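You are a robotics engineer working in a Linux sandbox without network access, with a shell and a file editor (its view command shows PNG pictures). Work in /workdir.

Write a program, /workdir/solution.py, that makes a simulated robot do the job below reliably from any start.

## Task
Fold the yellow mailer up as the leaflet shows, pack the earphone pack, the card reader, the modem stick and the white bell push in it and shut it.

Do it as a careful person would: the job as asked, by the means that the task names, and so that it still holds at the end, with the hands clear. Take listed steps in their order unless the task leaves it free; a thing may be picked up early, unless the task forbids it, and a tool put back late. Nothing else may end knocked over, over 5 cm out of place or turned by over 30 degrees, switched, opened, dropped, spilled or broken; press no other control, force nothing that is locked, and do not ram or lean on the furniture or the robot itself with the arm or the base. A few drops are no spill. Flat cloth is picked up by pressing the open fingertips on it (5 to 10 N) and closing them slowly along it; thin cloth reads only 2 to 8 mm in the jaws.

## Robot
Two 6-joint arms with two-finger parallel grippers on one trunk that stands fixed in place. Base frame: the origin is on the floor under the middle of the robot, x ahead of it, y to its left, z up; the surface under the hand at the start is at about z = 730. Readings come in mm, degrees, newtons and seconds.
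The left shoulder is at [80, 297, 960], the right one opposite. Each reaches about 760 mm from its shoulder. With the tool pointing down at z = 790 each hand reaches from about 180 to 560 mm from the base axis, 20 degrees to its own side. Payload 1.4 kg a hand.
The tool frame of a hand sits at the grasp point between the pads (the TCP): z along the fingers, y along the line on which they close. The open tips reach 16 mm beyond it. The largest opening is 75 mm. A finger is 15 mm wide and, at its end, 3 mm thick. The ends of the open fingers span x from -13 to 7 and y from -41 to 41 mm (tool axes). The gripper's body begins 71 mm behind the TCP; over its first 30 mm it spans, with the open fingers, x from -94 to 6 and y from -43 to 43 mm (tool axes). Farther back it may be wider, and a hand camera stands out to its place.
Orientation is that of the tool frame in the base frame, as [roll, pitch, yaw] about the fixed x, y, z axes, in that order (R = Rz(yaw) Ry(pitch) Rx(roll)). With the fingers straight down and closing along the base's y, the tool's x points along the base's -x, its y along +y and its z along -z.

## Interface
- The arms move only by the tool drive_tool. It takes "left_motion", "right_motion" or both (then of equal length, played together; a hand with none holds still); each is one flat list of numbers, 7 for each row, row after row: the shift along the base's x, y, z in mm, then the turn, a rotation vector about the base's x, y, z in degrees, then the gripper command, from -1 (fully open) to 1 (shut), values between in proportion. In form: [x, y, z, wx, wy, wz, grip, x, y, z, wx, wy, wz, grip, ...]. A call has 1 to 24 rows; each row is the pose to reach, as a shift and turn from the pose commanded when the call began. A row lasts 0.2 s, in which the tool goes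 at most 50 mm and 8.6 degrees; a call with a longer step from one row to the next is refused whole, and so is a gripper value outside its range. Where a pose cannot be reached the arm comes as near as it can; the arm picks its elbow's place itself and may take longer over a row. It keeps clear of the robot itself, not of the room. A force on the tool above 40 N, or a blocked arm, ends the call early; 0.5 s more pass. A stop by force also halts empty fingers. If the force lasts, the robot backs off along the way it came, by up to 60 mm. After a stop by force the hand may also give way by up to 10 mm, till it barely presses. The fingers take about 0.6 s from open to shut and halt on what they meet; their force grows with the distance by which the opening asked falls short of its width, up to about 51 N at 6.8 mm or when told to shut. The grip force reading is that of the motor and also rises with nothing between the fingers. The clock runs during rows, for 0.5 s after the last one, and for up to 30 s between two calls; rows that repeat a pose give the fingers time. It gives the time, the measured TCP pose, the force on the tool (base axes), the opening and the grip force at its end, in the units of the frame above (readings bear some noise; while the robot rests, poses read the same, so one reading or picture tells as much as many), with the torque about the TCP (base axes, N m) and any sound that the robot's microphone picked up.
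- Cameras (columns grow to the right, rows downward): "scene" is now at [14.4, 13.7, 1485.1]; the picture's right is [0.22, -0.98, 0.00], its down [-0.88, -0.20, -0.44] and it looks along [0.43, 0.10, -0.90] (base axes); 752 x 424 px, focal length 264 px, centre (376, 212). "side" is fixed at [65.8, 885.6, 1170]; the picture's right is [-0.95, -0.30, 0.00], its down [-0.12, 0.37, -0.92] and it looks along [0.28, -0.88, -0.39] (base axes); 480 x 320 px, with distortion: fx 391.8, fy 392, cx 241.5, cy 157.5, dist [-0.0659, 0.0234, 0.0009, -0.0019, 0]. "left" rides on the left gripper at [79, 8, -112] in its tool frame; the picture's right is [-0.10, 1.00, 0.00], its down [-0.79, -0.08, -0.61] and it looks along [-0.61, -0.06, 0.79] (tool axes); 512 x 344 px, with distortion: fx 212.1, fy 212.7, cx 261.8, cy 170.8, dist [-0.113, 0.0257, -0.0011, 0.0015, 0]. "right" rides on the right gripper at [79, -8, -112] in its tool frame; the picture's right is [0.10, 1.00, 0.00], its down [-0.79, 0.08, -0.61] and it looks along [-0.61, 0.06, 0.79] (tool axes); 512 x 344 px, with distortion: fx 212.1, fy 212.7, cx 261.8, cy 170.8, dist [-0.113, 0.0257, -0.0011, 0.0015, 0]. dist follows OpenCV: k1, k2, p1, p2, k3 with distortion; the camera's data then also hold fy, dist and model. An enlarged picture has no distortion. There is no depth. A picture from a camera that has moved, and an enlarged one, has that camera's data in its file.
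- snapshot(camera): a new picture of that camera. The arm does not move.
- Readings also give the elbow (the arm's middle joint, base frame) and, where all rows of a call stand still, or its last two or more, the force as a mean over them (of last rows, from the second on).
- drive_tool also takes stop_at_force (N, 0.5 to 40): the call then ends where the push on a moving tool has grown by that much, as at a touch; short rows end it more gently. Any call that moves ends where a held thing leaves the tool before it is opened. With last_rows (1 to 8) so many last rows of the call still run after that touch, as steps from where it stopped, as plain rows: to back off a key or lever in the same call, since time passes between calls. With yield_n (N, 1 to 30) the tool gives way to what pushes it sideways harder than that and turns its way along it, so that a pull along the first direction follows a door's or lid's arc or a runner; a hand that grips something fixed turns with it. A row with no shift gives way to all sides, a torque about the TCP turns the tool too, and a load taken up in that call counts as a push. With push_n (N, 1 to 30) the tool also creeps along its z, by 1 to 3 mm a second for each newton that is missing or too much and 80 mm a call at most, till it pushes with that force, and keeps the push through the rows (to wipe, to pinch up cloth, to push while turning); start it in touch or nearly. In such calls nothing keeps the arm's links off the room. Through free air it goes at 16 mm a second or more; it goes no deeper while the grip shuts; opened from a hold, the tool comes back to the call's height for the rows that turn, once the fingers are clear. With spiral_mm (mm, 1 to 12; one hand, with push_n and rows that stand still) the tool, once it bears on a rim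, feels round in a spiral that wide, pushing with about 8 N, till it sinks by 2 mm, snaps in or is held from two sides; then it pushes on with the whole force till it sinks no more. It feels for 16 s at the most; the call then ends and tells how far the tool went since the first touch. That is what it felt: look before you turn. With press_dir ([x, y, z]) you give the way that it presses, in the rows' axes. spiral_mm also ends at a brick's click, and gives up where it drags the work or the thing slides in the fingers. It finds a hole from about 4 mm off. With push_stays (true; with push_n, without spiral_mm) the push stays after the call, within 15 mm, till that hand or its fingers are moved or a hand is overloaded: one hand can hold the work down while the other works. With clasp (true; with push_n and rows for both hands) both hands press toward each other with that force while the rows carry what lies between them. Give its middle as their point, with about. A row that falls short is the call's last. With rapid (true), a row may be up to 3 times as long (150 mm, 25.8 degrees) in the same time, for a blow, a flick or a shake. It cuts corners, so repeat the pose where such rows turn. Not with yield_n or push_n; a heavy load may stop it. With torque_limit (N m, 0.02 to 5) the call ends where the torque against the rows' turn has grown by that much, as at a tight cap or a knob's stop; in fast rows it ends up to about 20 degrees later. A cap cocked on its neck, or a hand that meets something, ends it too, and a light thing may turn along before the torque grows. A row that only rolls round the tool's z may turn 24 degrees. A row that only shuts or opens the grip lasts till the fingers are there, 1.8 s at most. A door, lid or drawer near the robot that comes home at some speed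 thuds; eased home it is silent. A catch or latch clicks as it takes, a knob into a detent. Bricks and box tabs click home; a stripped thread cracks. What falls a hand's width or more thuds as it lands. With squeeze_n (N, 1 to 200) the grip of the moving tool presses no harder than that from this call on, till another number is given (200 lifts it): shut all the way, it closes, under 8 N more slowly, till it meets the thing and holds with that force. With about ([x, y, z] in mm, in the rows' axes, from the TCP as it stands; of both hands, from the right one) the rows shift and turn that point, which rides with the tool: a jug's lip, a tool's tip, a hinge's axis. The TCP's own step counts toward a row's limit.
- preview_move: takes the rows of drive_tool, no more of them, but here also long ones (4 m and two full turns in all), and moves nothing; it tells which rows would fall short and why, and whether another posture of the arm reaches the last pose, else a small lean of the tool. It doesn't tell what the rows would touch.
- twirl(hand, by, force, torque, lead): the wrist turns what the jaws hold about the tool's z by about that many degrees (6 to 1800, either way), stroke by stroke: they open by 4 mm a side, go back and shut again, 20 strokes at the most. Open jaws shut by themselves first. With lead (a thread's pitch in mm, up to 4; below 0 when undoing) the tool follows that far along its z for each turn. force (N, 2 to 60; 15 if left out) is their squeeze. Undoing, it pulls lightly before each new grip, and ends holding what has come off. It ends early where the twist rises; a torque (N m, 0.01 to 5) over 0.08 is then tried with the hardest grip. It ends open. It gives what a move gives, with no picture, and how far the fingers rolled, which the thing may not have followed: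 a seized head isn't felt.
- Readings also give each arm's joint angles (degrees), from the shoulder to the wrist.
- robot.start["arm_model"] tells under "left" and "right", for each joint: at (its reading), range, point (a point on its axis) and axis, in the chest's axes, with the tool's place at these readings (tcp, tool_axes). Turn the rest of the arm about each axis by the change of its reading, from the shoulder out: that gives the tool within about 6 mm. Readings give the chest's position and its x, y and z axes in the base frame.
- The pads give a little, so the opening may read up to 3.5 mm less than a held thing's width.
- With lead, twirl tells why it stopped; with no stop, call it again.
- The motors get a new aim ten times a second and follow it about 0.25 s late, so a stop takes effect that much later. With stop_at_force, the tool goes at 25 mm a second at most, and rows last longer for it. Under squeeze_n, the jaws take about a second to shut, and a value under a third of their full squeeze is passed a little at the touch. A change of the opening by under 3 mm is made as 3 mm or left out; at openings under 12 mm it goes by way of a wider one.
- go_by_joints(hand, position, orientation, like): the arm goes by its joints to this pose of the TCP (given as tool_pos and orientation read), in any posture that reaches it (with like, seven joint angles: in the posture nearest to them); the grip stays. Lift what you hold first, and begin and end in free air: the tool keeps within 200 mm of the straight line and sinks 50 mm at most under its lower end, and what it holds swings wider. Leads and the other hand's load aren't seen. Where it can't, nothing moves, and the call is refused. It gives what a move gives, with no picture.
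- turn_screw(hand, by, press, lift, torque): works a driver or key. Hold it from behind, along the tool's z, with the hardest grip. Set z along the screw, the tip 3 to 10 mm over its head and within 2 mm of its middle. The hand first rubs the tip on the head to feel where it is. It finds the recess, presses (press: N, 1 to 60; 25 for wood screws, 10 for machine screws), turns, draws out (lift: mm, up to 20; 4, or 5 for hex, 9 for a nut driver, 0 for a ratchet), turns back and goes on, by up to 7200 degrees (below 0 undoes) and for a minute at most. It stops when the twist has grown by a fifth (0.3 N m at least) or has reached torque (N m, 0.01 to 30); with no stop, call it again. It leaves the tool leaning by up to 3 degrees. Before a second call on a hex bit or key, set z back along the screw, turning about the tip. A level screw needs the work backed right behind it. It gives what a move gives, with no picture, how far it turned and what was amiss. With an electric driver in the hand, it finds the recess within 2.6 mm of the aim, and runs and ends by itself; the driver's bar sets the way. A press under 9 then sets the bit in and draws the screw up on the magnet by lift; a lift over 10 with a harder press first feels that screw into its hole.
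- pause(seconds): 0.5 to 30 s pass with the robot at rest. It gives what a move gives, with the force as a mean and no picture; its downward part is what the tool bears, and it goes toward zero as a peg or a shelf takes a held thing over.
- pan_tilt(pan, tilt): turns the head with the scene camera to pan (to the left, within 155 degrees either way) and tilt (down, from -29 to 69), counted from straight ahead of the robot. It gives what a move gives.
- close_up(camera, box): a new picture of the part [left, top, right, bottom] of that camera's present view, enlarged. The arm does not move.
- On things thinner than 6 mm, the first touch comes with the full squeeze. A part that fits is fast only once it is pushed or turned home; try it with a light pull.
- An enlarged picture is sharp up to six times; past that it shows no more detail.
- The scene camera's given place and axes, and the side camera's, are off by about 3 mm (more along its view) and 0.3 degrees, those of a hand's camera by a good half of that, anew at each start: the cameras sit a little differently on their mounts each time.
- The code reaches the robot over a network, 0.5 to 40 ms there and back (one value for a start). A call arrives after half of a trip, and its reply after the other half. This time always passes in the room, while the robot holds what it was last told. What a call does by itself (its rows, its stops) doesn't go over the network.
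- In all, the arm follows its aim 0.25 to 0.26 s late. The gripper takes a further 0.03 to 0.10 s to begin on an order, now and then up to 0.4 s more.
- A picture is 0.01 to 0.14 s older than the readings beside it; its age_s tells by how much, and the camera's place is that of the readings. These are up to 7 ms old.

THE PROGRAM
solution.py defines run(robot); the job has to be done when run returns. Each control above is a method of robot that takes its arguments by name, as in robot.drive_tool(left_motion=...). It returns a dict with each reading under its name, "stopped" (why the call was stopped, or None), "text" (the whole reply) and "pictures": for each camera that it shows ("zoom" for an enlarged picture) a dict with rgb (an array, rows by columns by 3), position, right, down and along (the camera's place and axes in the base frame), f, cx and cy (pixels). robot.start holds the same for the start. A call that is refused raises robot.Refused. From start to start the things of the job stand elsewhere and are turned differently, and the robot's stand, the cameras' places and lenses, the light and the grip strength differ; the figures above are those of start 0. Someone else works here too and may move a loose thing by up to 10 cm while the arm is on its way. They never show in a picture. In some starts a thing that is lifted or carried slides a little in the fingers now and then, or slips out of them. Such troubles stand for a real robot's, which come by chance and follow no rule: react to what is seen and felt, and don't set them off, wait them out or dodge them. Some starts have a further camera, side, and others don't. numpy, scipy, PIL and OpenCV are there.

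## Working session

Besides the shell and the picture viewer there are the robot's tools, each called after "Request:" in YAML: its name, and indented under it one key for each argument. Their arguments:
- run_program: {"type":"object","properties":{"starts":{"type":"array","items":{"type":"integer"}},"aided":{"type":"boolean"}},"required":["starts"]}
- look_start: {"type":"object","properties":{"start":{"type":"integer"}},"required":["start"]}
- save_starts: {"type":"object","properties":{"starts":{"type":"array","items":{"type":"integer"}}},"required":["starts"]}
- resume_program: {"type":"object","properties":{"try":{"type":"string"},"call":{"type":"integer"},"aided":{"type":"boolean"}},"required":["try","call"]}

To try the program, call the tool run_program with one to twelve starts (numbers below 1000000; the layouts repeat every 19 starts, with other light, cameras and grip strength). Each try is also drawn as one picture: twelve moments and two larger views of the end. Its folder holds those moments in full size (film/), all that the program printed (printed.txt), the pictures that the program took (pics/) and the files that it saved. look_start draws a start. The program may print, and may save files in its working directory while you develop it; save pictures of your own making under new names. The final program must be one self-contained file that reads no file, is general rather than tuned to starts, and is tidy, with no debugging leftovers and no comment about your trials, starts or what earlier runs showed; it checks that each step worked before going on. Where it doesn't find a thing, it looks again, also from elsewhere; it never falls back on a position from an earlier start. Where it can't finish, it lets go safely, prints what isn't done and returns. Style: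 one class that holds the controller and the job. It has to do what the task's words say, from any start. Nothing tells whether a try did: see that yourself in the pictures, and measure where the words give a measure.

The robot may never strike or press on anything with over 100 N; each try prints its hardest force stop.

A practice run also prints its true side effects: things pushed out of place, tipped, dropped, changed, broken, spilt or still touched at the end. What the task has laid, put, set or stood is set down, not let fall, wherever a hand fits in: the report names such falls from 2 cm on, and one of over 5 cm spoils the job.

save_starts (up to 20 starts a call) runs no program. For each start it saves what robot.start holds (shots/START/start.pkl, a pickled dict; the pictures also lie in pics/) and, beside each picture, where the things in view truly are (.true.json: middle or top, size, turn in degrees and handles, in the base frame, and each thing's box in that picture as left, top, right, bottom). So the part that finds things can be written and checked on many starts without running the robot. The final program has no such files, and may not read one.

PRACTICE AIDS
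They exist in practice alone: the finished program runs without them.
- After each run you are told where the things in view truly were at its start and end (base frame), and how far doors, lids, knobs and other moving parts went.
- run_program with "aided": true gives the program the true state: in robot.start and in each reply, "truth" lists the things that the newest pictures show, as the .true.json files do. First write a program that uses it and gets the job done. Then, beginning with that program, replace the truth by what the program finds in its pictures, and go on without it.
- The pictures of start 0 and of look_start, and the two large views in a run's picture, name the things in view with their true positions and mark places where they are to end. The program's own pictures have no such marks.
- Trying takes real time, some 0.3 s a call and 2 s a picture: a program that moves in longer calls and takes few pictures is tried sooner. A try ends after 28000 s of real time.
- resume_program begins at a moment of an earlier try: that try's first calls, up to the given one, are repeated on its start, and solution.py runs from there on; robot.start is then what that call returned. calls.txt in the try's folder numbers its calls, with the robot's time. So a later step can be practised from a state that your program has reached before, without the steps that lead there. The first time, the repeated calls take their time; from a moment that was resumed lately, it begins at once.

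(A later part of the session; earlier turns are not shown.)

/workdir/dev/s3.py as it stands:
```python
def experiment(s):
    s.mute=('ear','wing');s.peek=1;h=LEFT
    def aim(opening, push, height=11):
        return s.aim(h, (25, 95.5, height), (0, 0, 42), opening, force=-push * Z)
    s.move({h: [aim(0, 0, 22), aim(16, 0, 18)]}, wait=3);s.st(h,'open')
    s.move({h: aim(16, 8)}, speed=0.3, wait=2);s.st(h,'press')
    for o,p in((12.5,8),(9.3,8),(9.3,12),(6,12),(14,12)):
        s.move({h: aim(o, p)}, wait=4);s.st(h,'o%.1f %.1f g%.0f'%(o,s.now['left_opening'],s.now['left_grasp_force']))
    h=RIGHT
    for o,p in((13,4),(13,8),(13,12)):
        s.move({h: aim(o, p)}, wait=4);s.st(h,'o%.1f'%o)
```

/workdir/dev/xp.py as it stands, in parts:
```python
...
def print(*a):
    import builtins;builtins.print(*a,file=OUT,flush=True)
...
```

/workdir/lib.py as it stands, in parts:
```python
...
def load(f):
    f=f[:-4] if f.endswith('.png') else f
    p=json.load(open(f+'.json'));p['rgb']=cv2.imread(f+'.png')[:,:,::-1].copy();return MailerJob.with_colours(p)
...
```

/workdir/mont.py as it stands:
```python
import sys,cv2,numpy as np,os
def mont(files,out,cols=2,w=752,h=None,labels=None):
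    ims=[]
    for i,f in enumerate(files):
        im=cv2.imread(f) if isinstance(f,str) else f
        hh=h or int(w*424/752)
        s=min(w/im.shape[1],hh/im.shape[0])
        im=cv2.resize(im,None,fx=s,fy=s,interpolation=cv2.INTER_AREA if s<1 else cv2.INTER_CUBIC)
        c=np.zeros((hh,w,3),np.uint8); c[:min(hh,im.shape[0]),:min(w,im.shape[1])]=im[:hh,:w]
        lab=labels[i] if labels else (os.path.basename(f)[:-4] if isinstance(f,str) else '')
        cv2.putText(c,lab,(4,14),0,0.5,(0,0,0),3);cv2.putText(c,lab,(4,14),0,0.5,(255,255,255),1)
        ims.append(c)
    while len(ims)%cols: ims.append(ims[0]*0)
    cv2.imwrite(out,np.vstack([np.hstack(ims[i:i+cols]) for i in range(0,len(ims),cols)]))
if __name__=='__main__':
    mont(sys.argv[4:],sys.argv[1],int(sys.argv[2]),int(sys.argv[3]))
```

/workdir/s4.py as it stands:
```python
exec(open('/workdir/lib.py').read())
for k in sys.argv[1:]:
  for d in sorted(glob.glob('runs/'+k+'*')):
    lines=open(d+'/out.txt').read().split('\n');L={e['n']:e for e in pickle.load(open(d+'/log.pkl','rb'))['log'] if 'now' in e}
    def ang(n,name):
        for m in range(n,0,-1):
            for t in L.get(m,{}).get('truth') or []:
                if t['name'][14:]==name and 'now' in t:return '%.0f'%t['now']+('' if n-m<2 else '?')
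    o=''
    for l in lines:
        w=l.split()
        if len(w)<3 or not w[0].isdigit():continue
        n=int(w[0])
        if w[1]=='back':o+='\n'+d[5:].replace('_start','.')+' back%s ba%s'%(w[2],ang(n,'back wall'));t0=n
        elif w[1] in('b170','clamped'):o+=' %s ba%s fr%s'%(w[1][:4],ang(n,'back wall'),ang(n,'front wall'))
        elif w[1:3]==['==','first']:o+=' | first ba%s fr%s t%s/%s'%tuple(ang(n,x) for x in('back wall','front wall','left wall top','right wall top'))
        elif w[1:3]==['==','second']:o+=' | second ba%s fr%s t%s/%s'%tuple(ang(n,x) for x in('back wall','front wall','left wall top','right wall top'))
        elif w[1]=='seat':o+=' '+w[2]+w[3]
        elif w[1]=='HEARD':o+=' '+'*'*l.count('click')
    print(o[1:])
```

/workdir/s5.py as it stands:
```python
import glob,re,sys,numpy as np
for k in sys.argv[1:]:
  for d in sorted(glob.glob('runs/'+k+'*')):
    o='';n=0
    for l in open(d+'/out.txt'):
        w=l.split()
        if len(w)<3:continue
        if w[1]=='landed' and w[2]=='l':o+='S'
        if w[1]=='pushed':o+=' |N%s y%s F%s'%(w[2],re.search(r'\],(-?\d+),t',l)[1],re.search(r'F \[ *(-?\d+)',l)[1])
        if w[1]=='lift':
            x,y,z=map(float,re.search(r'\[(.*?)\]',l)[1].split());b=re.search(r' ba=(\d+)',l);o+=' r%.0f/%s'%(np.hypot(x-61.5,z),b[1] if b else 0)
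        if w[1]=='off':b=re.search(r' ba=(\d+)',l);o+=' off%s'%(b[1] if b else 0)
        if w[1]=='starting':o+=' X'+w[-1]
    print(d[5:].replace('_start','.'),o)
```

```bash
cd /workdir && tail -n +335 src/0_head.py; cat src/1_motion.py; cat dev/h.py dev/s1.py
```

```text
    parts = ([z, -z - 62, x - 7, 0.6 * z - 0.8 * x - 6, -out, out - 3 + 0.37 * z],
             [z + 62, -z - 140, x - 7, -x - 94, out - 28], [z + 113, -z - 143, x - 94, -x, np.abs(y) - 22],
             [z + 145, np.hypot(x + 44, y) - 75])
    return min(np.max(part, 0).min() for part in parts)


class Unfinished(Exception):
    """A step that did not work."""


class MailerJob:
    def __init__(self, robot):
        self.robot = robot
        self.now = robot.start
        self.pose = np.zeros(3)
        self.angles = {name: 0.0 for name, panel in PANELS.items() if panel.parent}
        self.things = {}
        self.laid_in = set()
        self.scene = self.ignored = None
        self.scene_error = np.zeros(6)
        self.arm = {hand: np.zeros(len(ARM_PRIOR)) for hand in HANDS}
        self.ordered = {hand: self.read_tool(hand) for hand in HANDS}
        self.aims, self.joints, self.slack = {}, {}, {}
        self.adrift = set()
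        self.carrying = False
        self.clicks = 0
        self.room = 595.0
        for hand in HANDS:
            self.take_reading(hand)

    # ------------------------------------------------------------------ moving the arms

    def call(self, control, **arguments):
        try:
            reply = getattr(self.robot, control)(**arguments)
        except self.robot.Refused as refusal:
            self.break_off(str(refusal))
        if 'left_tool_pos' in reply:
            self.now = reply
        self.clicks += str(reply.get('heard')).count('click')
        return reply

    def read_joints(self, hand):
        return np.delete(self.now[hand + '_joint angles'], 2)

    def read_tool(self, hand):
        turn = Rotation.from_euler('xyz', self.now[hand + '_orientation'], degrees=True).as_matrix()
        return np.array(self.now[hand + '_tool_pos'], float), turn

    def true_tool(self, hand):
        place, turn = self.read_tool(hand)
        error = arm_errors(hand, self.read_joints(hand)) @ self.arm[hand]
        return place + error[:3], rot(error[3:]) @ turn

    def take_reading(self, hand):
        """Plan on from where the hand is."""
        place, turn = self.true_tool(hand)
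        opening = self.aims[hand].opening if hand in self.aims else FULL
        self.aims[hand] = Aim(place + turn @ [-1, 0, 16], turn, opening, 0, np.zeros(3))
        self.joints[hand] = self.read_joints(hand)
        self.slack[hand] = np.zeros(6)

    def break_off(self, reason):
        self.adrift.update(HANDS)
        self.carrying = False
        for hand in HANDS:
            self.take_reading(hand)
        raise Unfinished(reason)

    def aim(self, hand, point, angles, opening=0, finger=0, force=(0, 0, 0), pose=None, tilt=np.eye(3)):
        """A fingertip's place in the mailer's frame, or in the frame of another pose on the table.

        angles: the yaw, the tilt of the jaws' line and the tilt about that line. At yaw 0 the jaws close
        along y and finger 1 is the outer one; at yaw -90 they close along x and finger 1 is the far one.
        """
        pose = self.pose if pose is None else pose
        mirror = np.diag([1, SIDE[hand], 1])
        frame = rz(pose[2]) @ mirror
        turn = frame @ tilt @ rz(angles[0]) @ rx(-angles[1]) @ ry(-angles[2]) @ DOWN @ mirror
        return Aim(frame @ point + [pose[0], pose[1], TABLE], turn, opening, SIDE[hand] * finger * opening / 2, frame @ force)

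    def tip(self, hand, finger=0):
        """Where that fingertip is now, in the same terms."""
        place, turn = self.true_tool(hand)
        point = place + turn @ [-1, SIDE[hand] * finger * self.now[hand + '_opening'] / 2, 16]
        return rz(-self.pose[2]) @ (point - [self.pose[0], self.pose[1], TABLE]) * [1, SIDE[hand], 1]

    def miss(self, hand):
        """The way from where the aimed fingertip is to where it should be."""
        place, turn = self.true_tool(hand)
        return self.aims[hand].point - place - turn @ [-1, self.aims[hand].shift, 16]

    def order(self, hand, aim):
        """The pose to command so that the soft, sticking arm really comes to the aim and pushes as asked."""
        tip = np.array([-1, aim.shift, 16])
        error = arm_errors(hand, self.joints[hand]) @ self.arm[hand]
        rotation = rot(-error[3:]) @ aim.rotation
        joints = inverse(hand, aim.point - error[:3] + (rotation - aim.rotation) @ tip, rotation, tip, self.joints[hand])
        at, turn, points, axes = chain(hand, joints)
        joints = joints + np.degrees(np.cross(axes, at + turn @ tip - points) @ aim.force / 1000 / STIFFNESS)
        self.slack[hand] = np.clip(self.slack[hand] + (joints - self.joints[hand]) / 0.2, -1, 1)
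        self.joints[hand] = joints = np.clip(joints, JOINT_LOW - ELBOW_SPARE, JOINT_HIGH)
        return chain(hand, joints + self.slack[hand] * STICTION)[:2]

    def move(self, paths, speed=1.0, wait=0, **options):
        """Take each hand through its aims, the hands in step with each other."""
        paths = {hand: [path] if isinstance(path, Aim) else path for hand, path in paths.items()}
        rows = {hand: [] for hand in paths}
        for index in range(max(len(path) for path in paths.values())):
            legs = {hand: (self.aims[hand], path[min(index, len(path) - 1)]) for hand, path in paths.items()}
            count = int(np.ceil(max(max(np.linalg.norm(b.point - a.point) / 30, np.linalg.norm(b.force - a.force) / 8,
                                        np.linalg.norm(rotvec(b.rotation @ a.rotation.T)) / 6, 0.01)
                                    for a, b in legs.values()) / speed))
            for hand, (a, b) in legs.items():
                for part in np.linspace(0, 1, count + 1)[1:]:
                    aim = between(a, b, part)
                    rows[hand].append((*self.order(hand, aim), np.clip(aim.opening, 0, FULL)))
                self.aims[hand] = b
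        self.drive({hand: path + path[-1:] * wait for hand, path in rows.items()}, **options)

    def eased(self, rows, scale):
        """The rows with more put in where a step would be too long for one."""
        eased = {hand: [(*self.ordered[hand], None)] for hand in rows}
        for row in zip(*rows.values()):
            ways = [(path, at - path[-1][0], rotvec(to @ path[-1][1].T), opening)
                    for path, (at, to, opening) in zip(eased.values(), row)]
            count = int(max(max(np.linalg.norm(shift) / 46, np.linalg.norm(turn) / 7.5) for _, shift, turn, _ in ways) / scale) + 1
            for path, shift, turn, opening in ways:
                place, rotation, _ = path[-1]
                path += [(place + part * shift, rot(part * turn) @ rotation, opening) for part in np.linspace(0, 1, count + 1)[1:]]
        return {hand: path[1:] for hand, path in eased.items()}

    def drive(self, rows, **options):
        """Play rows of commanded poses. Card that springs out of the jaws is no reason to leave off.

        After a stop the robot counts on from the measured poses; after a row that fell short, from that row.
        """
        resumed, rapid, held = 0, 'push_n' not in options, dict(self.ordered)
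        while any(rows.values()):
            rows, motions = self.eased(rows, 3 if rapid else 1), {}
            turned = [max(np.linalg.norm(rotvec(to @ self.ordered[hand][1].T)) for hand, (_, to, _) in zip(rows, row))
                      for row in zip(*rows.values())]
            played = next((index for index, angle in enumerate(turned[:24]) if angle > 120), len(turned[:24]))
            for hand, path in rows.items():
                place, turn = self.ordered[hand]
                motions[hand + '_motion'] = [float(value) for at, to, opening in path[:played]
                                             for value in (*(at - place), *rotvec(to @ turn.T), 1 - 2 * opening / FULL)]
            reply = self.call('drive_tool', **motions, rapid=rapid, **options)
            stop = reply['stopped'] or '; '.join(f'{key} in {value}' for key, value in reply.items() if 'out of reach' in key)
            if row := re.search(r'row (\d+)', stop):
                played = int(np.clip(int(row[1]), 1, played))
            self.ordered.update({hand: path[played - 1][:2] for hand, path in rows.items()})
            for hand in HANDS:
                if reply['stopped'] or re.search(hand + r' hand out of reach.*short by \d\d', stop):
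                    self.ordered[hand] = self.read_tool(hand)
            if stop:
                self.adrift.update(HANDS)
                if 'left the tool' not in stop or self.carrying or resumed > 3:
                    self.break_off(stop)
                rows = {hand: rows.get(hand, [(*held[hand], self.aims[hand].opening)] * len(turned)) for hand in HANDS}
                played, resumed = played - 1, resumed + 1
            rows = {hand: path[played:] for hand, path in rows.items()}

    def parked(self, hand):
        return self.aim(hand, (300, 400, 170), (0, 0, 10), FULL, pose=np.zeros(3))

    def rest_exactly(self, hand):
        """Park by an absolute move, which also settles what the robot takes as its commanded pose."""
        aim = self.parked(hand)
        place, turn = self.order(hand, aim)
        self.call('go_by_joints', hand=hand, position=place.tolist(),
                  orientation=Rotation.from_matrix(turn).as_euler('xyz', degrees=True).tolist())
        self.aims[hand], self.ordered[hand] = aim, (place, turn)
        self.adrift.discard(hand)


# ======================= dev harness =======================
ab=lambda k:''.join(w[0] for w in k.split()[:-1])+k.split()[-1][:2]
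import os,pickle,builtins,time,traceback,base64
np.set_printoptions(precision=1,suppress=True,linewidth=200)
RESUME=None
class Dev(MailerJob):
    KEEP=('pose','angles','scene_error','arm','aims','ordered','joints','slack')
    MORE=('off','A','adrift','clicks','room','laid_in','TT')
    def __init__(s,robot):
        s.out=open('out.txt','w');s.pics={};s.TT={};s.n=0;s.log=[];s.marks={};s.T=robot.start.get('truth');s.t0=time.time()
        super().__init__(robot)
        if RESUME:
            d=pickle.loads(base64.b64decode(RESUME));s.n=d.pop('n');d['aims']={h:Aim(*a) for h,a in d['aims'].items()};d['things']={h:Sighting(*a) for h,a in d.get('things',{}).items()};s.__dict__.update(d)
            s.ignored=cv2.imdecode(np.frombuffer(d['ign'],np.uint8),0) if d.get('ign') else np.zeros((424,752),np.uint8)
            s.scene=s.with_colours({**d['scene'],'rgb':np.zeros((424,752,3),np.uint8)})
    def p(s,*a): builtins.print(s.n,*a,file=s.out,flush=True)
    def keep(s,pic,tag):
        f='p%03d%s'%(s.n,tag);cv2.imwrite(f+'.jpg',pic['rgb'][:,:,::-1],[cv2.IMWRITE_JPEG_QUALITY,98,cv2.IMWRITE_JPEG_SAMPLING_FACTOR,cv2.IMWRITE_JPEG_SAMPLING_FACTOR_444])
        s.pics[f]={k:v for k,v in pic.items() if np.ndim(v)<2}|{'jpg':open(f+'.jpg','rb').read()};os.remove(f+'.jpg');return f
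    def sg(s,n,g):
        if not g:return 'None'
        t=s.TT.get(n);return '%.2f(%d,%d,%d)%s'%(g.score,g.x,g.y,g.yaw,'S'*(g.size!=THINGS[n].size))+('e(%d,%d,%d)'%(g.x-t['centre'][0],g.y-t['centre'][1],(g.yaw-t['yaw']+90)%180-90) if t else '')
    def note(s,*a):
        if a[0]=='look':
            s.log[-1]['pic']=s.keep(a[1],'look');M,A=s.truth()
            e=' '.join('%s=%.0f/%.0f'%(ab(k),s.angles[k],A[k]) for k in sorted(s.fresh) if abs(s.angles[k]-A[k])>5 and not(k[-3:]in('top','ner') and A[k]>78))
            d=s.pose-[*M['centre'][:2],M['yaw']+90] if M else 0
            s.p('look',np.round(d).astype(int),'d%.2f'%a[2] if a[2]>.18 else '',s.tru(),'!!'+e if e else '')
        elif a[0]=='seen':s.p('seen',a[1][0],s.sg(a[1],a[2]),s.sg(a[1],a[3]),np.round(a[4]),a[5])
        elif a[0]=='packed':
            g=s.things[a[1]];c=s.in_box(g)
            if s.boxed(g) and len(s.laid_in)<4 or a[1][0]=='e' and s.boxed(g):s.p('packed',a[1][0],s.sg(a[1],g),np.round([c[:,0].min(),c[:,0].max(),c[:,1].min(),c[:,1].max()]))
        else:s.log.append(dict(n=s.n,kind='note',a=a))
    def trued(s,c):
        p=super().trued(c);s.log[-1]['pic']=s.keep(p,c);return p
    def plan_view(s,c,around=None):
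        s.close=around;r=super().plan_view(c,around);s.close=None;return r
    def enlarged(s,pts):
        p=super().enlarged(pts)
        if getattr(s,'close',0):s.log[-1]['pic']=s.keep(p,'close')
        return p
    def state(s):
        d={k:pickle.loads(pickle.dumps(getattr(s,k))) for k in s.KEEP+getattr(s,'MORE',()) if k!='aims' and hasattr(s,k)}
        d['aims']={h:tuple(a) for h,a in s.aims.items()};d['things']={h:tuple(a) for h,a in s.things.items()};d['n']=s.n;d['ign']=s.ignored is not None and cv2.imencode('.png',s.ignored)[1].tobytes()
        d['scene']=s.scene and {k:v for k,v in s.scene.items() if np.ndim(v)<2};return d
    def mark(s,name): s.marks[name]=s.state();s.p('==',name,'t=%.0f'%s.now['clock'],s.tru())
    def call(s,control,**a):
        r=super().call(control,**a);s.n+=1
        if r.get('truth'):s.T=r['truth'];s.truth()
        s.log.append(dict(n=s.n,kind=control,camera=a.get('camera'),now={k:v for k,v in s.now.items() if k not in('pictures','text','truth','arm_model')},truth=r.get('truth'),pose=s.pose.copy(),angles=dict(s.angles),scene_error=s.scene_error.copy(),arm=dict(s.arm)))
        bad=[r[k] for k in r if 'out of reach' in k]
        if r.get('stopped') or bad:
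            s.p('STOP',str(r['stopped'])[:85],str(bad)[:130])
        if r.get('heard'):s.p('HEARD',r['heard'])
        return r
    def truth(s):
        A=s.__dict__.setdefault('A',{});M=None;s.fresh=set()
        for t in s.T or []:
            if t['name']=='yellow mailer':M=t
            elif t['name'] in THINGS:s.TT[t['name']]=t
            elif 'now' in t:k=t['name'][14:].replace('wall top','top').replace(' wall','').replace('lid wing','wing').replace('tuck ','');A[k]=t['now'];s.fresh.add(k)
        return M,A
    def tru(s):
        M,A=s.truth()
        o=f"M{[int(c) for c in M['centre']]},{M['yaw']+90:.0f},t{M.get('tilt',0):.0f} " if M else ''
        return o+' '.join(''.join(w[0] for w in k.split()[:-1])+k.split()[-1][:2]+'=%.0f'%v for k,v in sorted(A.items()) if abs(v)>.7 and k in s.fresh and not any(w in k for w in getattr(s,'mute',())))
    def st(s,h,tag='',f=0):
        if getattr(s,'peek',0):s.snapshot(h)
        s.p(tag,h[0],s.tip(h,f),'F',(rz(-s.pose[2])@s.now[h+'_contact_force']*[1,SIDE[h],1]).round().astype(int),'o%.0f'%s.now[h+'_opening'],s.tru())
    def cheat(s):
        s.over((60,0,50),330);M,A=s.truth()
        if not hasattr(s,'off'):s.off=s.pose-[*M['centre'][:2],M['yaw']+90]
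        if M:s.pose=np.array([*M['centre'][:2],M['yaw']+90])+s.off
        s.angles.update(A);s.fresh=set(A);s.p('look',s.pose,s.tru())
    def W(s,pt): return rz(s.pose[2])@np.array(pt,float)+[*s.pose[:2],TABLE]
    def over(s,pt=(30,0,50),w=260): return s.enlarged(s.W(pt)+np.array([[0,w,0],[0,-w,0]]))
    def sidecam(s,pt=(0,0,60),w=200):
        if not hasattr(s,'sc'):s.sc=s.snapshot('side')
        c=project(s.sc,s.W(pt));a=w*s.sc['f']/((s.W(pt)-s.sc['position'])@s.sc['along']);h=np.array([a,a*2/3]);c=np.clip(c,h,[480,320]-h)
        s.call('close_up',camera='side',box=np.r_[c-h,c+h].round().astype(int).tolist())
    def save(s): pickle.dump(dict(log=s.log,marks=s.marks,pics=s.pics),open('log.pkl','wb'))
def run(robot):
    s=Dev(robot);globals()['print']=s.p
    try:
        if getattr(s,'loose',0):
            for h in HANDS:s.take_reading(h);s.rest_exactly(h)
        experiment(s)
    except Unfinished as e: s.p('UNFINISHED',e)
    except Exception: s.p(traceback.format_exc()[-900:])
    s.p('end t=%.0f real=%.0f'%(s.now['clock'],time.time()-s.t0));s.save()
def tipcam(s,h,f,w=22):
    if not hasattr(s,'hc'):s.hc={}
    if h not in s.hc:s.hc[h]=(s.snapshot(h),s.read_tool(h))
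    pic,(p,R)=s.hc[h];c=project(pic,p+R@[0,SIDE[h]*f*s.now[h+'_opening']/2,14])
    s.call('close_up',camera=h,box=np.r_[c-[w*1.5,w],c+[w*1.5,w]].round().astype(int).tolist())

def job(s,first=0,last=9):
    for i,(name,step) in list(enumerate(s.steps()))[first:last+1]:
        step();s.mark('s%d'%i)
def preview(s,h,aims):
    keep=(s.joints[h].copy(),s.slack[h].copy());p,R=s.ordered[h];rows=[]
    for a in aims:
        at,to=s.order(h,a);rows+=[float(v) for v in(*(at-p),*rotvec(to@R.T),1-2*a.opening/FULL)]
    s.joints[h],s.slack[h]=keep
    return s.robot.preview_move(**{h+'_motion':rows})['text']
def experiment(s):
    job(s)
```

```bash
cd /workdir && python3 s4.py 078; python3 s5.py 078; cat sm.py s3.py
```

```text
078.54 backr ba84 b170 ba85 fr84 clam ba86 fr83 | first ba85 fr91 t70/-0? ** | second ba85? fr91? t70/81 ** 12l
078.62 backr ba85 b170 ba86 fr84 clam ba83 fr83 | first ba83 fr91 t69/-0? | second ba83? fr91? t71/70 12l ** 12r 13l 13r 13l 13r ** 14l
078.64 backr ba84 b170 ba84 fr83 clam ba86 fr83 | first ba86 fr91 t70/-0? ** | second ba86? fr91? t71/80 ** 12l
078.65 backr ba89 b170 ba89 fr83 clam ba90 fr83 | first ba89 fr91 t70/-0? ** | second ba88? fr91? t70/80 ** 12l
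078.68 backr ba80 b170 ba81 fr81 clam ba82 fr82 | first ba83 fr91 t62/-0? | second ba83? fr91? t61/70 12l ** 12r 13l 13r 13l 13r ** 14l
078.69 backr ba85 b170 ba85 fr83 clam ba86 fr83 | first ba86 fr91 t70/-0? | second ba86? fr91? t71/68 ** 12l ** 12r
078.70 backr ba85 b170 ba86 fr83 clam ba83 fr83 | first ba83 fr91 t70/-0? | second ba83? fr91? t71/69 ** 12l ** 12r
078.71 backr ba87 b170 ba86 fr83 clam ba87 fr83 | first ba87 fr91 t70/-0? ** | second ba87? fr91? t70/81 ** 12l
078.73 backr ba82 b170 ba84 fr82 clam ba87 fr83 | first ba87 fr91 t69/-0? | second ba87? fr91? t68/70 12l ** 12r 13l 13r 13l 13r 14l 14r | first ba88 fr90 t40?/92 | second ba88? fr90? t66/92 ** 12l 
078.75 backr ba59 b170 ba88 fr84 clam ba86 fr83 | first ba86 fr91 t71/-0? | second ba86? fr91? t72/70 ** 12l ** 12r
078.54  |N14 y-32 F-12 r178/13 r180/33 off8
078.62 SSS |N14 y-41 F-13 r180/13 r168/1 Xfinger |N16 y-44 F-12 r176/15 r176/33 off10
078.64 SSSSSS |N14 y-39 F-7 r179/14 r170/4 Xfinger |N16 y-40 F-11 r168/23 Xfinger |N13 y-41 F-10 r181/17 r175/34 off12
078.65 SSSS |N14 y-41 F-4 r177/14 r170/1 Xfinger |N16 y-42 F-11 r177/16 r173/33 off12
078.68 S |N14 y-32 F-9 r180/14 r174/4 off4
078.69  |N13 y18 F-12 r180/12 r181/29 off6
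078.70  |N14 y27 F-9 r181/14 r172/4 Xfinger |N15 y27 F-11 r179/18 r170/40 Xfinger
078.71 S |N14 y-36 F-11 r177/13 r167/0 Xfinger |N16 y-37 F-5 r124/0 Xfinger |N13 y-38 F-5 r178/13 Xone |N14 y-40 F-11 r176/13 r166/0 Xfinger |N16 y-41 F-13 r175/14 r165/42 Xfinger
078.73  |N14 y-32 F-13 r177/13 r180/33 off9
078.75 SSS |N14 y-41 F-5 r180/12 r167/0 Xfinger |N16 y-44 F-14 r175/15 r176/33 off18 Xone
import sys,glob,re,os
for d in sorted(glob.glob('/workdir/runs/'+sys.argv[1]+'*')):
    o=[]
    for l in open(d+'/out.txt'):
        w=l.split()
        if len(w)<2:continue
        if w[1]=='==':o.append(f'{w[2]}@{w[0]}')
        elif w[1]=='STOP':o.append(f'\n   {w[0]} STOP '+re.sub(r'stopped in row \d+ ','',l[l.index('STOP')+5:].strip())[:70]) if 'left the tool' not in l else 0
        elif w[1]=='HEARD':o.append(f'{w[2]}@{w[0]}')
        elif w[1]=='look' and '!!' in l:o.append(f'[{w[0]} '+l[l.index('!!')+2:].strip()+']') if len(sys.argv)>2 else 0
        elif w[1] in('UNFINISHED','end') or ': ' in l or 'Error' in l:o.append('\n   '+l.strip()[:110])
    print('#',os.path.basename(d),' '.join(o))
exec(open('/workdir/lib.py').read())
def seq(run,h):
    L=pickle.load(open(rundir(run)+'/log.pkl','rb'))['log'];o='';last=(0,0)
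    for e in L:
        if 'now' in e and e['truth']:
            A={t['name'][14:]:t['now'] for t in e['truth'] if 'now' in t};t=A.get(h+' wall top',0);i=A.get(h+' inner wall',0);ou=A.get(h+' outer wall',0)
            if t+i+ou<255 or e['now'][h+'_opening']>22:continue
            cur=(e['now'][h+'_opening'],e['now'][h+'_contact_force'][2])
            y=98.2+63.3*cos(ou)+6.8*cos(ou+t)+63*cos(ou+t+i)
            if abs(cur[0]-last[0])>.8 or abs(cur[1]-last[1])>7 or t>79:
                o+=' %d:o%.1f F%d t%.0f y%.1f|'%(e['n']%100,*cur,t,y);last=cur
            if t>79:break
    if o:print(run[:3],run[-2:],h[0],o)
for run in sys.argv[1:]:
    for h in HANDS:seq(run,h)
```

```bash
cd /workdir && cat ts.py tp.py lib.py; nproc
```

```text
exec(open('/workdir/lib.py').read())
class O(MailerJob):
    def trued(s,c):return s.pic
def one(k):
    s=O(Fake(k));out=[]
    for c in('scene','left','right'):
        T={t['name']:t for t in json.load(open(f'shots/{k}/pics/000_{c}.true.json'))['things']}
        p=dict(s.robot.start['pictures'][c]);p['rgb']=np.uint8(np.clip(p['rgb']*float(os.environ.get('K',1)),0,255));s.pic=p=s.with_colours(p)
        if c=='scene':
            M=T['yellow mailer'];r=s.find_blank(p);TT=T
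            e=None if r is None else r-[*M['centre'][:2],M['yaw']+90]
            if e is None or np.abs(e).max()>12:print(k,'blank',e)
        plan=s.plan_view(c);seen=s.sightings(plan)
        for n in THINGS:
            t=T.get(n) or TT.get(n);g=seen.get(n)
            vis=t and not plan['hidden'][np.searchsorted(PLAN[0],t['centre'][0]-45):np.searchsorted(PLAN[0],t['centre'][0]+45),np.searchsorted(PLAN[1],t['centre'][1]-45):np.searchsorted(PLAN[1],t['centre'][1]+45)].any()
            if g and(not t or np.hypot(g.x-t['centre'][0],g.y-t['centre'][1])>(12 if c=='scene' else 50)):out.append((k,c,n,'false',round(g.score,2),int(g.x),int(g.y)))
            elif g:out.append((k,c,n,'ok',g.score))
            elif vis and c=='scene':out.append((k,c,n,'missed',t['centre']))
    return out
from multiprocessing import Pool
R=sum(Pool(2).map(one,[int(d[6:]) for d in glob.glob('shots/*')]),[])
for n in THINGS:print(n,sum(r[2]==n and r[3]=='ok' for r in R),'min %.2f'%min(r[4] for r in R if r[2]==n and r[3]=='ok' and r[1]=='scene'))
for r in R:
    if r[3]!='ok':print(r)
exec(open('/workdir/lib.py').read())
# in-box / all plan pictures of the runs, against the truth
import collections
class O(MailerJob):
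    def trued(s,c):return s.pic
def items(run):
    D=pickle.load(open(run+'/log.pkl','rb'));TT={}
    for e in D['log']:
        for t in e.get('truth') or []:
            if t['name'] in THINGS:TT[t['name']]=t
        if 'pic' in e and 'look' not in e['pic']:
            yield e,dec(D['pics'][e['pic']]),dict(TT)
def one(run):
    s=O(Fake());out=[]
    for e,p,TT in items(run):
        s.now=e['now'];s.pic=p;s.pose=e['pose'];s.angles=e['angles'];e['camera']=e['camera'] or 'scene';plan=s.plan_view(e['camera'])
        seen=s.sightings(plan) if hasattr(s,'sightings') else {n:s.spot(plan,n) for n in THINGS}
        for n in THINGS:
            t=TT.get(n);g=seen.get(n)
            if not t or e['camera'] in HANDS and not g and np.linalg.norm(np.array(t['centre'])-s.read_tool(e['camera'])[0])>110:continue
            b=s.boxed(Sighting(0,*t['centre'][:2],0,THINGS[n].size))
            out.append((run[14:].replace("_start","."),e['n'],'close' if 'close' in e['pic'] else e['camera'],n,b,g and (g.score,g.x-t['centre'][0],g.y-t['centre'][1],(g.yaw-t['yaw']+90)%180-90,g.size!=THINGS[n].size)))
    return out
if __name__=='__main__':
    from multiprocessing import Pool
    R=sum(Pool(6).map(one,[d for k in sys.argv[1:] for d in sorted(glob.glob('/workdir/runs/'+k+'*'))]),[])
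    for n in THINGS:
        for cam in('scene','close','hand'):
            for b in(0,1):
                r=[x for x in R if x[3]==n and x[2] in(HANDS if cam=='hand' else[cam]) and x[4]==b];g=np.array([x[5] for x in r if x[5]],float).reshape(-1,5)
                bad=(np.hypot(g[:,1],g[:,2])>12)|(g[:,4]>0)|(abs(g[:,3])>12)
                if len(g):print(n[:5],cam,'box' if b else 'table',len(g),'/',len(r),'score',np.round(np.percentile(g[~bad,0],[0,50])*100) if (~bad).any() else '','err',g[~bad,1:4].mean(0),g[~bad,1:4].std(0),'bad',bad.sum(),[(x[0],x[1],int(100*x[5][0]),int(x[5][3])) for x,bb in zip([x for x in r if x[5]],bad) if bb][:2])
import glob,os,sys,json,pickle
exec(''.join(open(f).read() for f in sorted(glob.glob('/workdir/src/*.py'))))
np.set_printoptions(precision=1,suppress=True,linewidth=200)
from mont import mont
def load(f):
    f=f[:-4] if f.endswith('.png') else f
    p=json.load(open(f+'.json'));p['rgb']=cv2.imread(f+'.png')[:,:,::-1].copy();return MailerJob.with_colours(p)
def rundir(k): return sorted(glob.glob('/workdir/runs/*'))[-1] if k=='-' else glob.glob('/workdir/runs/'+k+'*')[0]
def runlog(k):
    d=rundir(k);L=pickle.load(open(d+'/log.pkl','rb'))['log']
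    fs=[f for f in sorted(glob.glob(d+'/pics/*.png')) if not os.path.basename(f).startswith('000')]
    fs.sort(key=lambda f:int(os.path.basename(f).split('_')[0]))
    for e,f in zip([e for e in L if e['kind'] in('snapshot','close_up')],fs):e['file']=f
    return L
class Fake:
    def __init__(s,k=6): s.start=pickle.load(open(f'/workdir/shots/{k}/start.pkl','rb'))
def ownpic(run,name):
    d=pickle.load(open(rundir(run)+'/log.pkl','rb'))['pics'];p=dict(d[[k for k in d if name in k][0]])
    p['rgb']=cv2.imdecode(np.frombuffer(p.pop('jpg'),np.uint8),1)[:,:,::-1].copy();return MailerJob.with_colours(p)

def dec(p):
    p=dict(p);im=cv2.imdecode(np.frombuffer(p.pop('jpg'),np.uint8),1)[:,:,::-1].astype(float);G=float(os.environ.get('G',0))
    if G:
        im=im+float(os.environ.get('W',0));t=(im[...,2]>1.08*im[...,0])&(im[...,1]>60);im*=G/np.median(im[t][:,1])
    p['rgb']=np.uint8(np.clip(im,0,255));return MailerJob.with_colours(p)
def ownpic(run,name):
    d=pickle.load(open(rundir(run)+'/log.pkl','rb'))['pics'];return dec(d[[k for k in d if name in k][0]])
2
```

```bash
cd /workdir && export OMP_NUM_THREADS=1; time python3 tp.py 078; python3 - <<'E'
import glob,json,numpy as np
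P=[]
for f in glob.glob('shots/*/pics/000_scene.true.json'):
    for t in json.load(open(f))['things']:
        if t['name'] in('modem stick','white bell push','card reader','earphone pack'):P.append(t['centre'][:2])
P=np.array(P);print(P.min(0),P.max(0),np.percentile(np.hypot(P[:,0]-80,abs(P[:,1])-300),[0,50,90,100]))
E
```

```text
modem scene table 45 / 49 score [65. 70.] err [ 0.4 -2.   0.8] [2.9 3.  3. ] bad 0 []
modem scene box 15 / 15 score [56. 62.] err [ 0.7 -1.2  2.5] [1.4 2.1 1.5] bad 0 []
modem close table 31 / 92 score [69. 75.] err [ 0.5 -3.4 -0.4] [3.8 2.4 1.9] bad 0 []
modem close box 120 / 155 score [59. 63.] err [ 2.2 -1.6  0.2] [2.3 2.7 1.2] bad 0 []
modem hand table 30 / 30 score [66. 71.] err [ 1.3  0.  -0.8] [3.5 5.7 1.9] bad 3 [('078.68', 34, 66, -2), ('078.68', 39, 66, -2)]
white scene table 40 / 55 score [71. 77.] err [-3.8 -2.7  0.6] [2.4 2.  0.8] bad 7 [('078.54', 32, 68, 11), ('078.54', 34, 66, 11)]
white scene box 9 / 9 score [82. 83.] err [-3.7 -1.  -1. ] [0.7 0.  0.9] bad 0 []
white close table 27 / 115 score [76. 78.] err [-3.8 -2.9 -0.4] [2.8 2.1 1.3] bad 0 []
white close box 110 / 132 score [53. 75.] err [-2.1  0.7 -0.2] [3.  2.  1.3] bad 0 []
white hand table 44 / 44 score [56. 76.] err [-2.3 -0.3 -0.2] [3.8 3.3 2.1] bad 0 []
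card  scene table 39 / 62 score [69. 78.] err [-0.4  0.1  0.8] [2.6 1.8 2.5] bad 0 []
card  scene box 2 / 2 score [71. 74.] err [ 0.  -1.5 -2. ] [1.  0.5 3. ] bad 0 []
card  close table 41 / 136 score [62. 80.] err [-0.6  0.6  0.3] [2.3 2.3 1.4] bad 0 []
card  close box 100 / 111 score [59. 71.] err [0.3 0.3 0.1] [2.7 1.7 1.4] bad 0 []
card  hand table 32 / 32 score [61. 74.] err [-2.  -0.6  0.2] [4.1 2.7 2. ] bad 1 [('078.75', 429, 84, 2)]
earph scene table 52 / 64 score [56. 69.] err [-0.4 -2.2 -0.2] [3.5 2.1 3.2] bad 0 []
earph close table 41 / 157 score [60. 83.] err [-0.3 -0.5  0.8] [3.1 2.1 1.6] bad 0 []
earph close box 90 / 90 score [53. 61.] err [ 2.3 -1.1  0.3] [2.7 2.  1.4] bad 0 []
earph hand table 46 / 46 score [55. 73.] err [-1.  -1.5 -0.3] [4.2 2.8 1.9] bad 4 [('078.64', 476, 52, -42), ('078.69', 47, 52, -64)]
[ 185. -464.] [698. 457.] [127.1377206  401.05680433 507.06311244 625.55255575]
real	0m42.209s
user	1m20.762s
sys	0m1.862s
```

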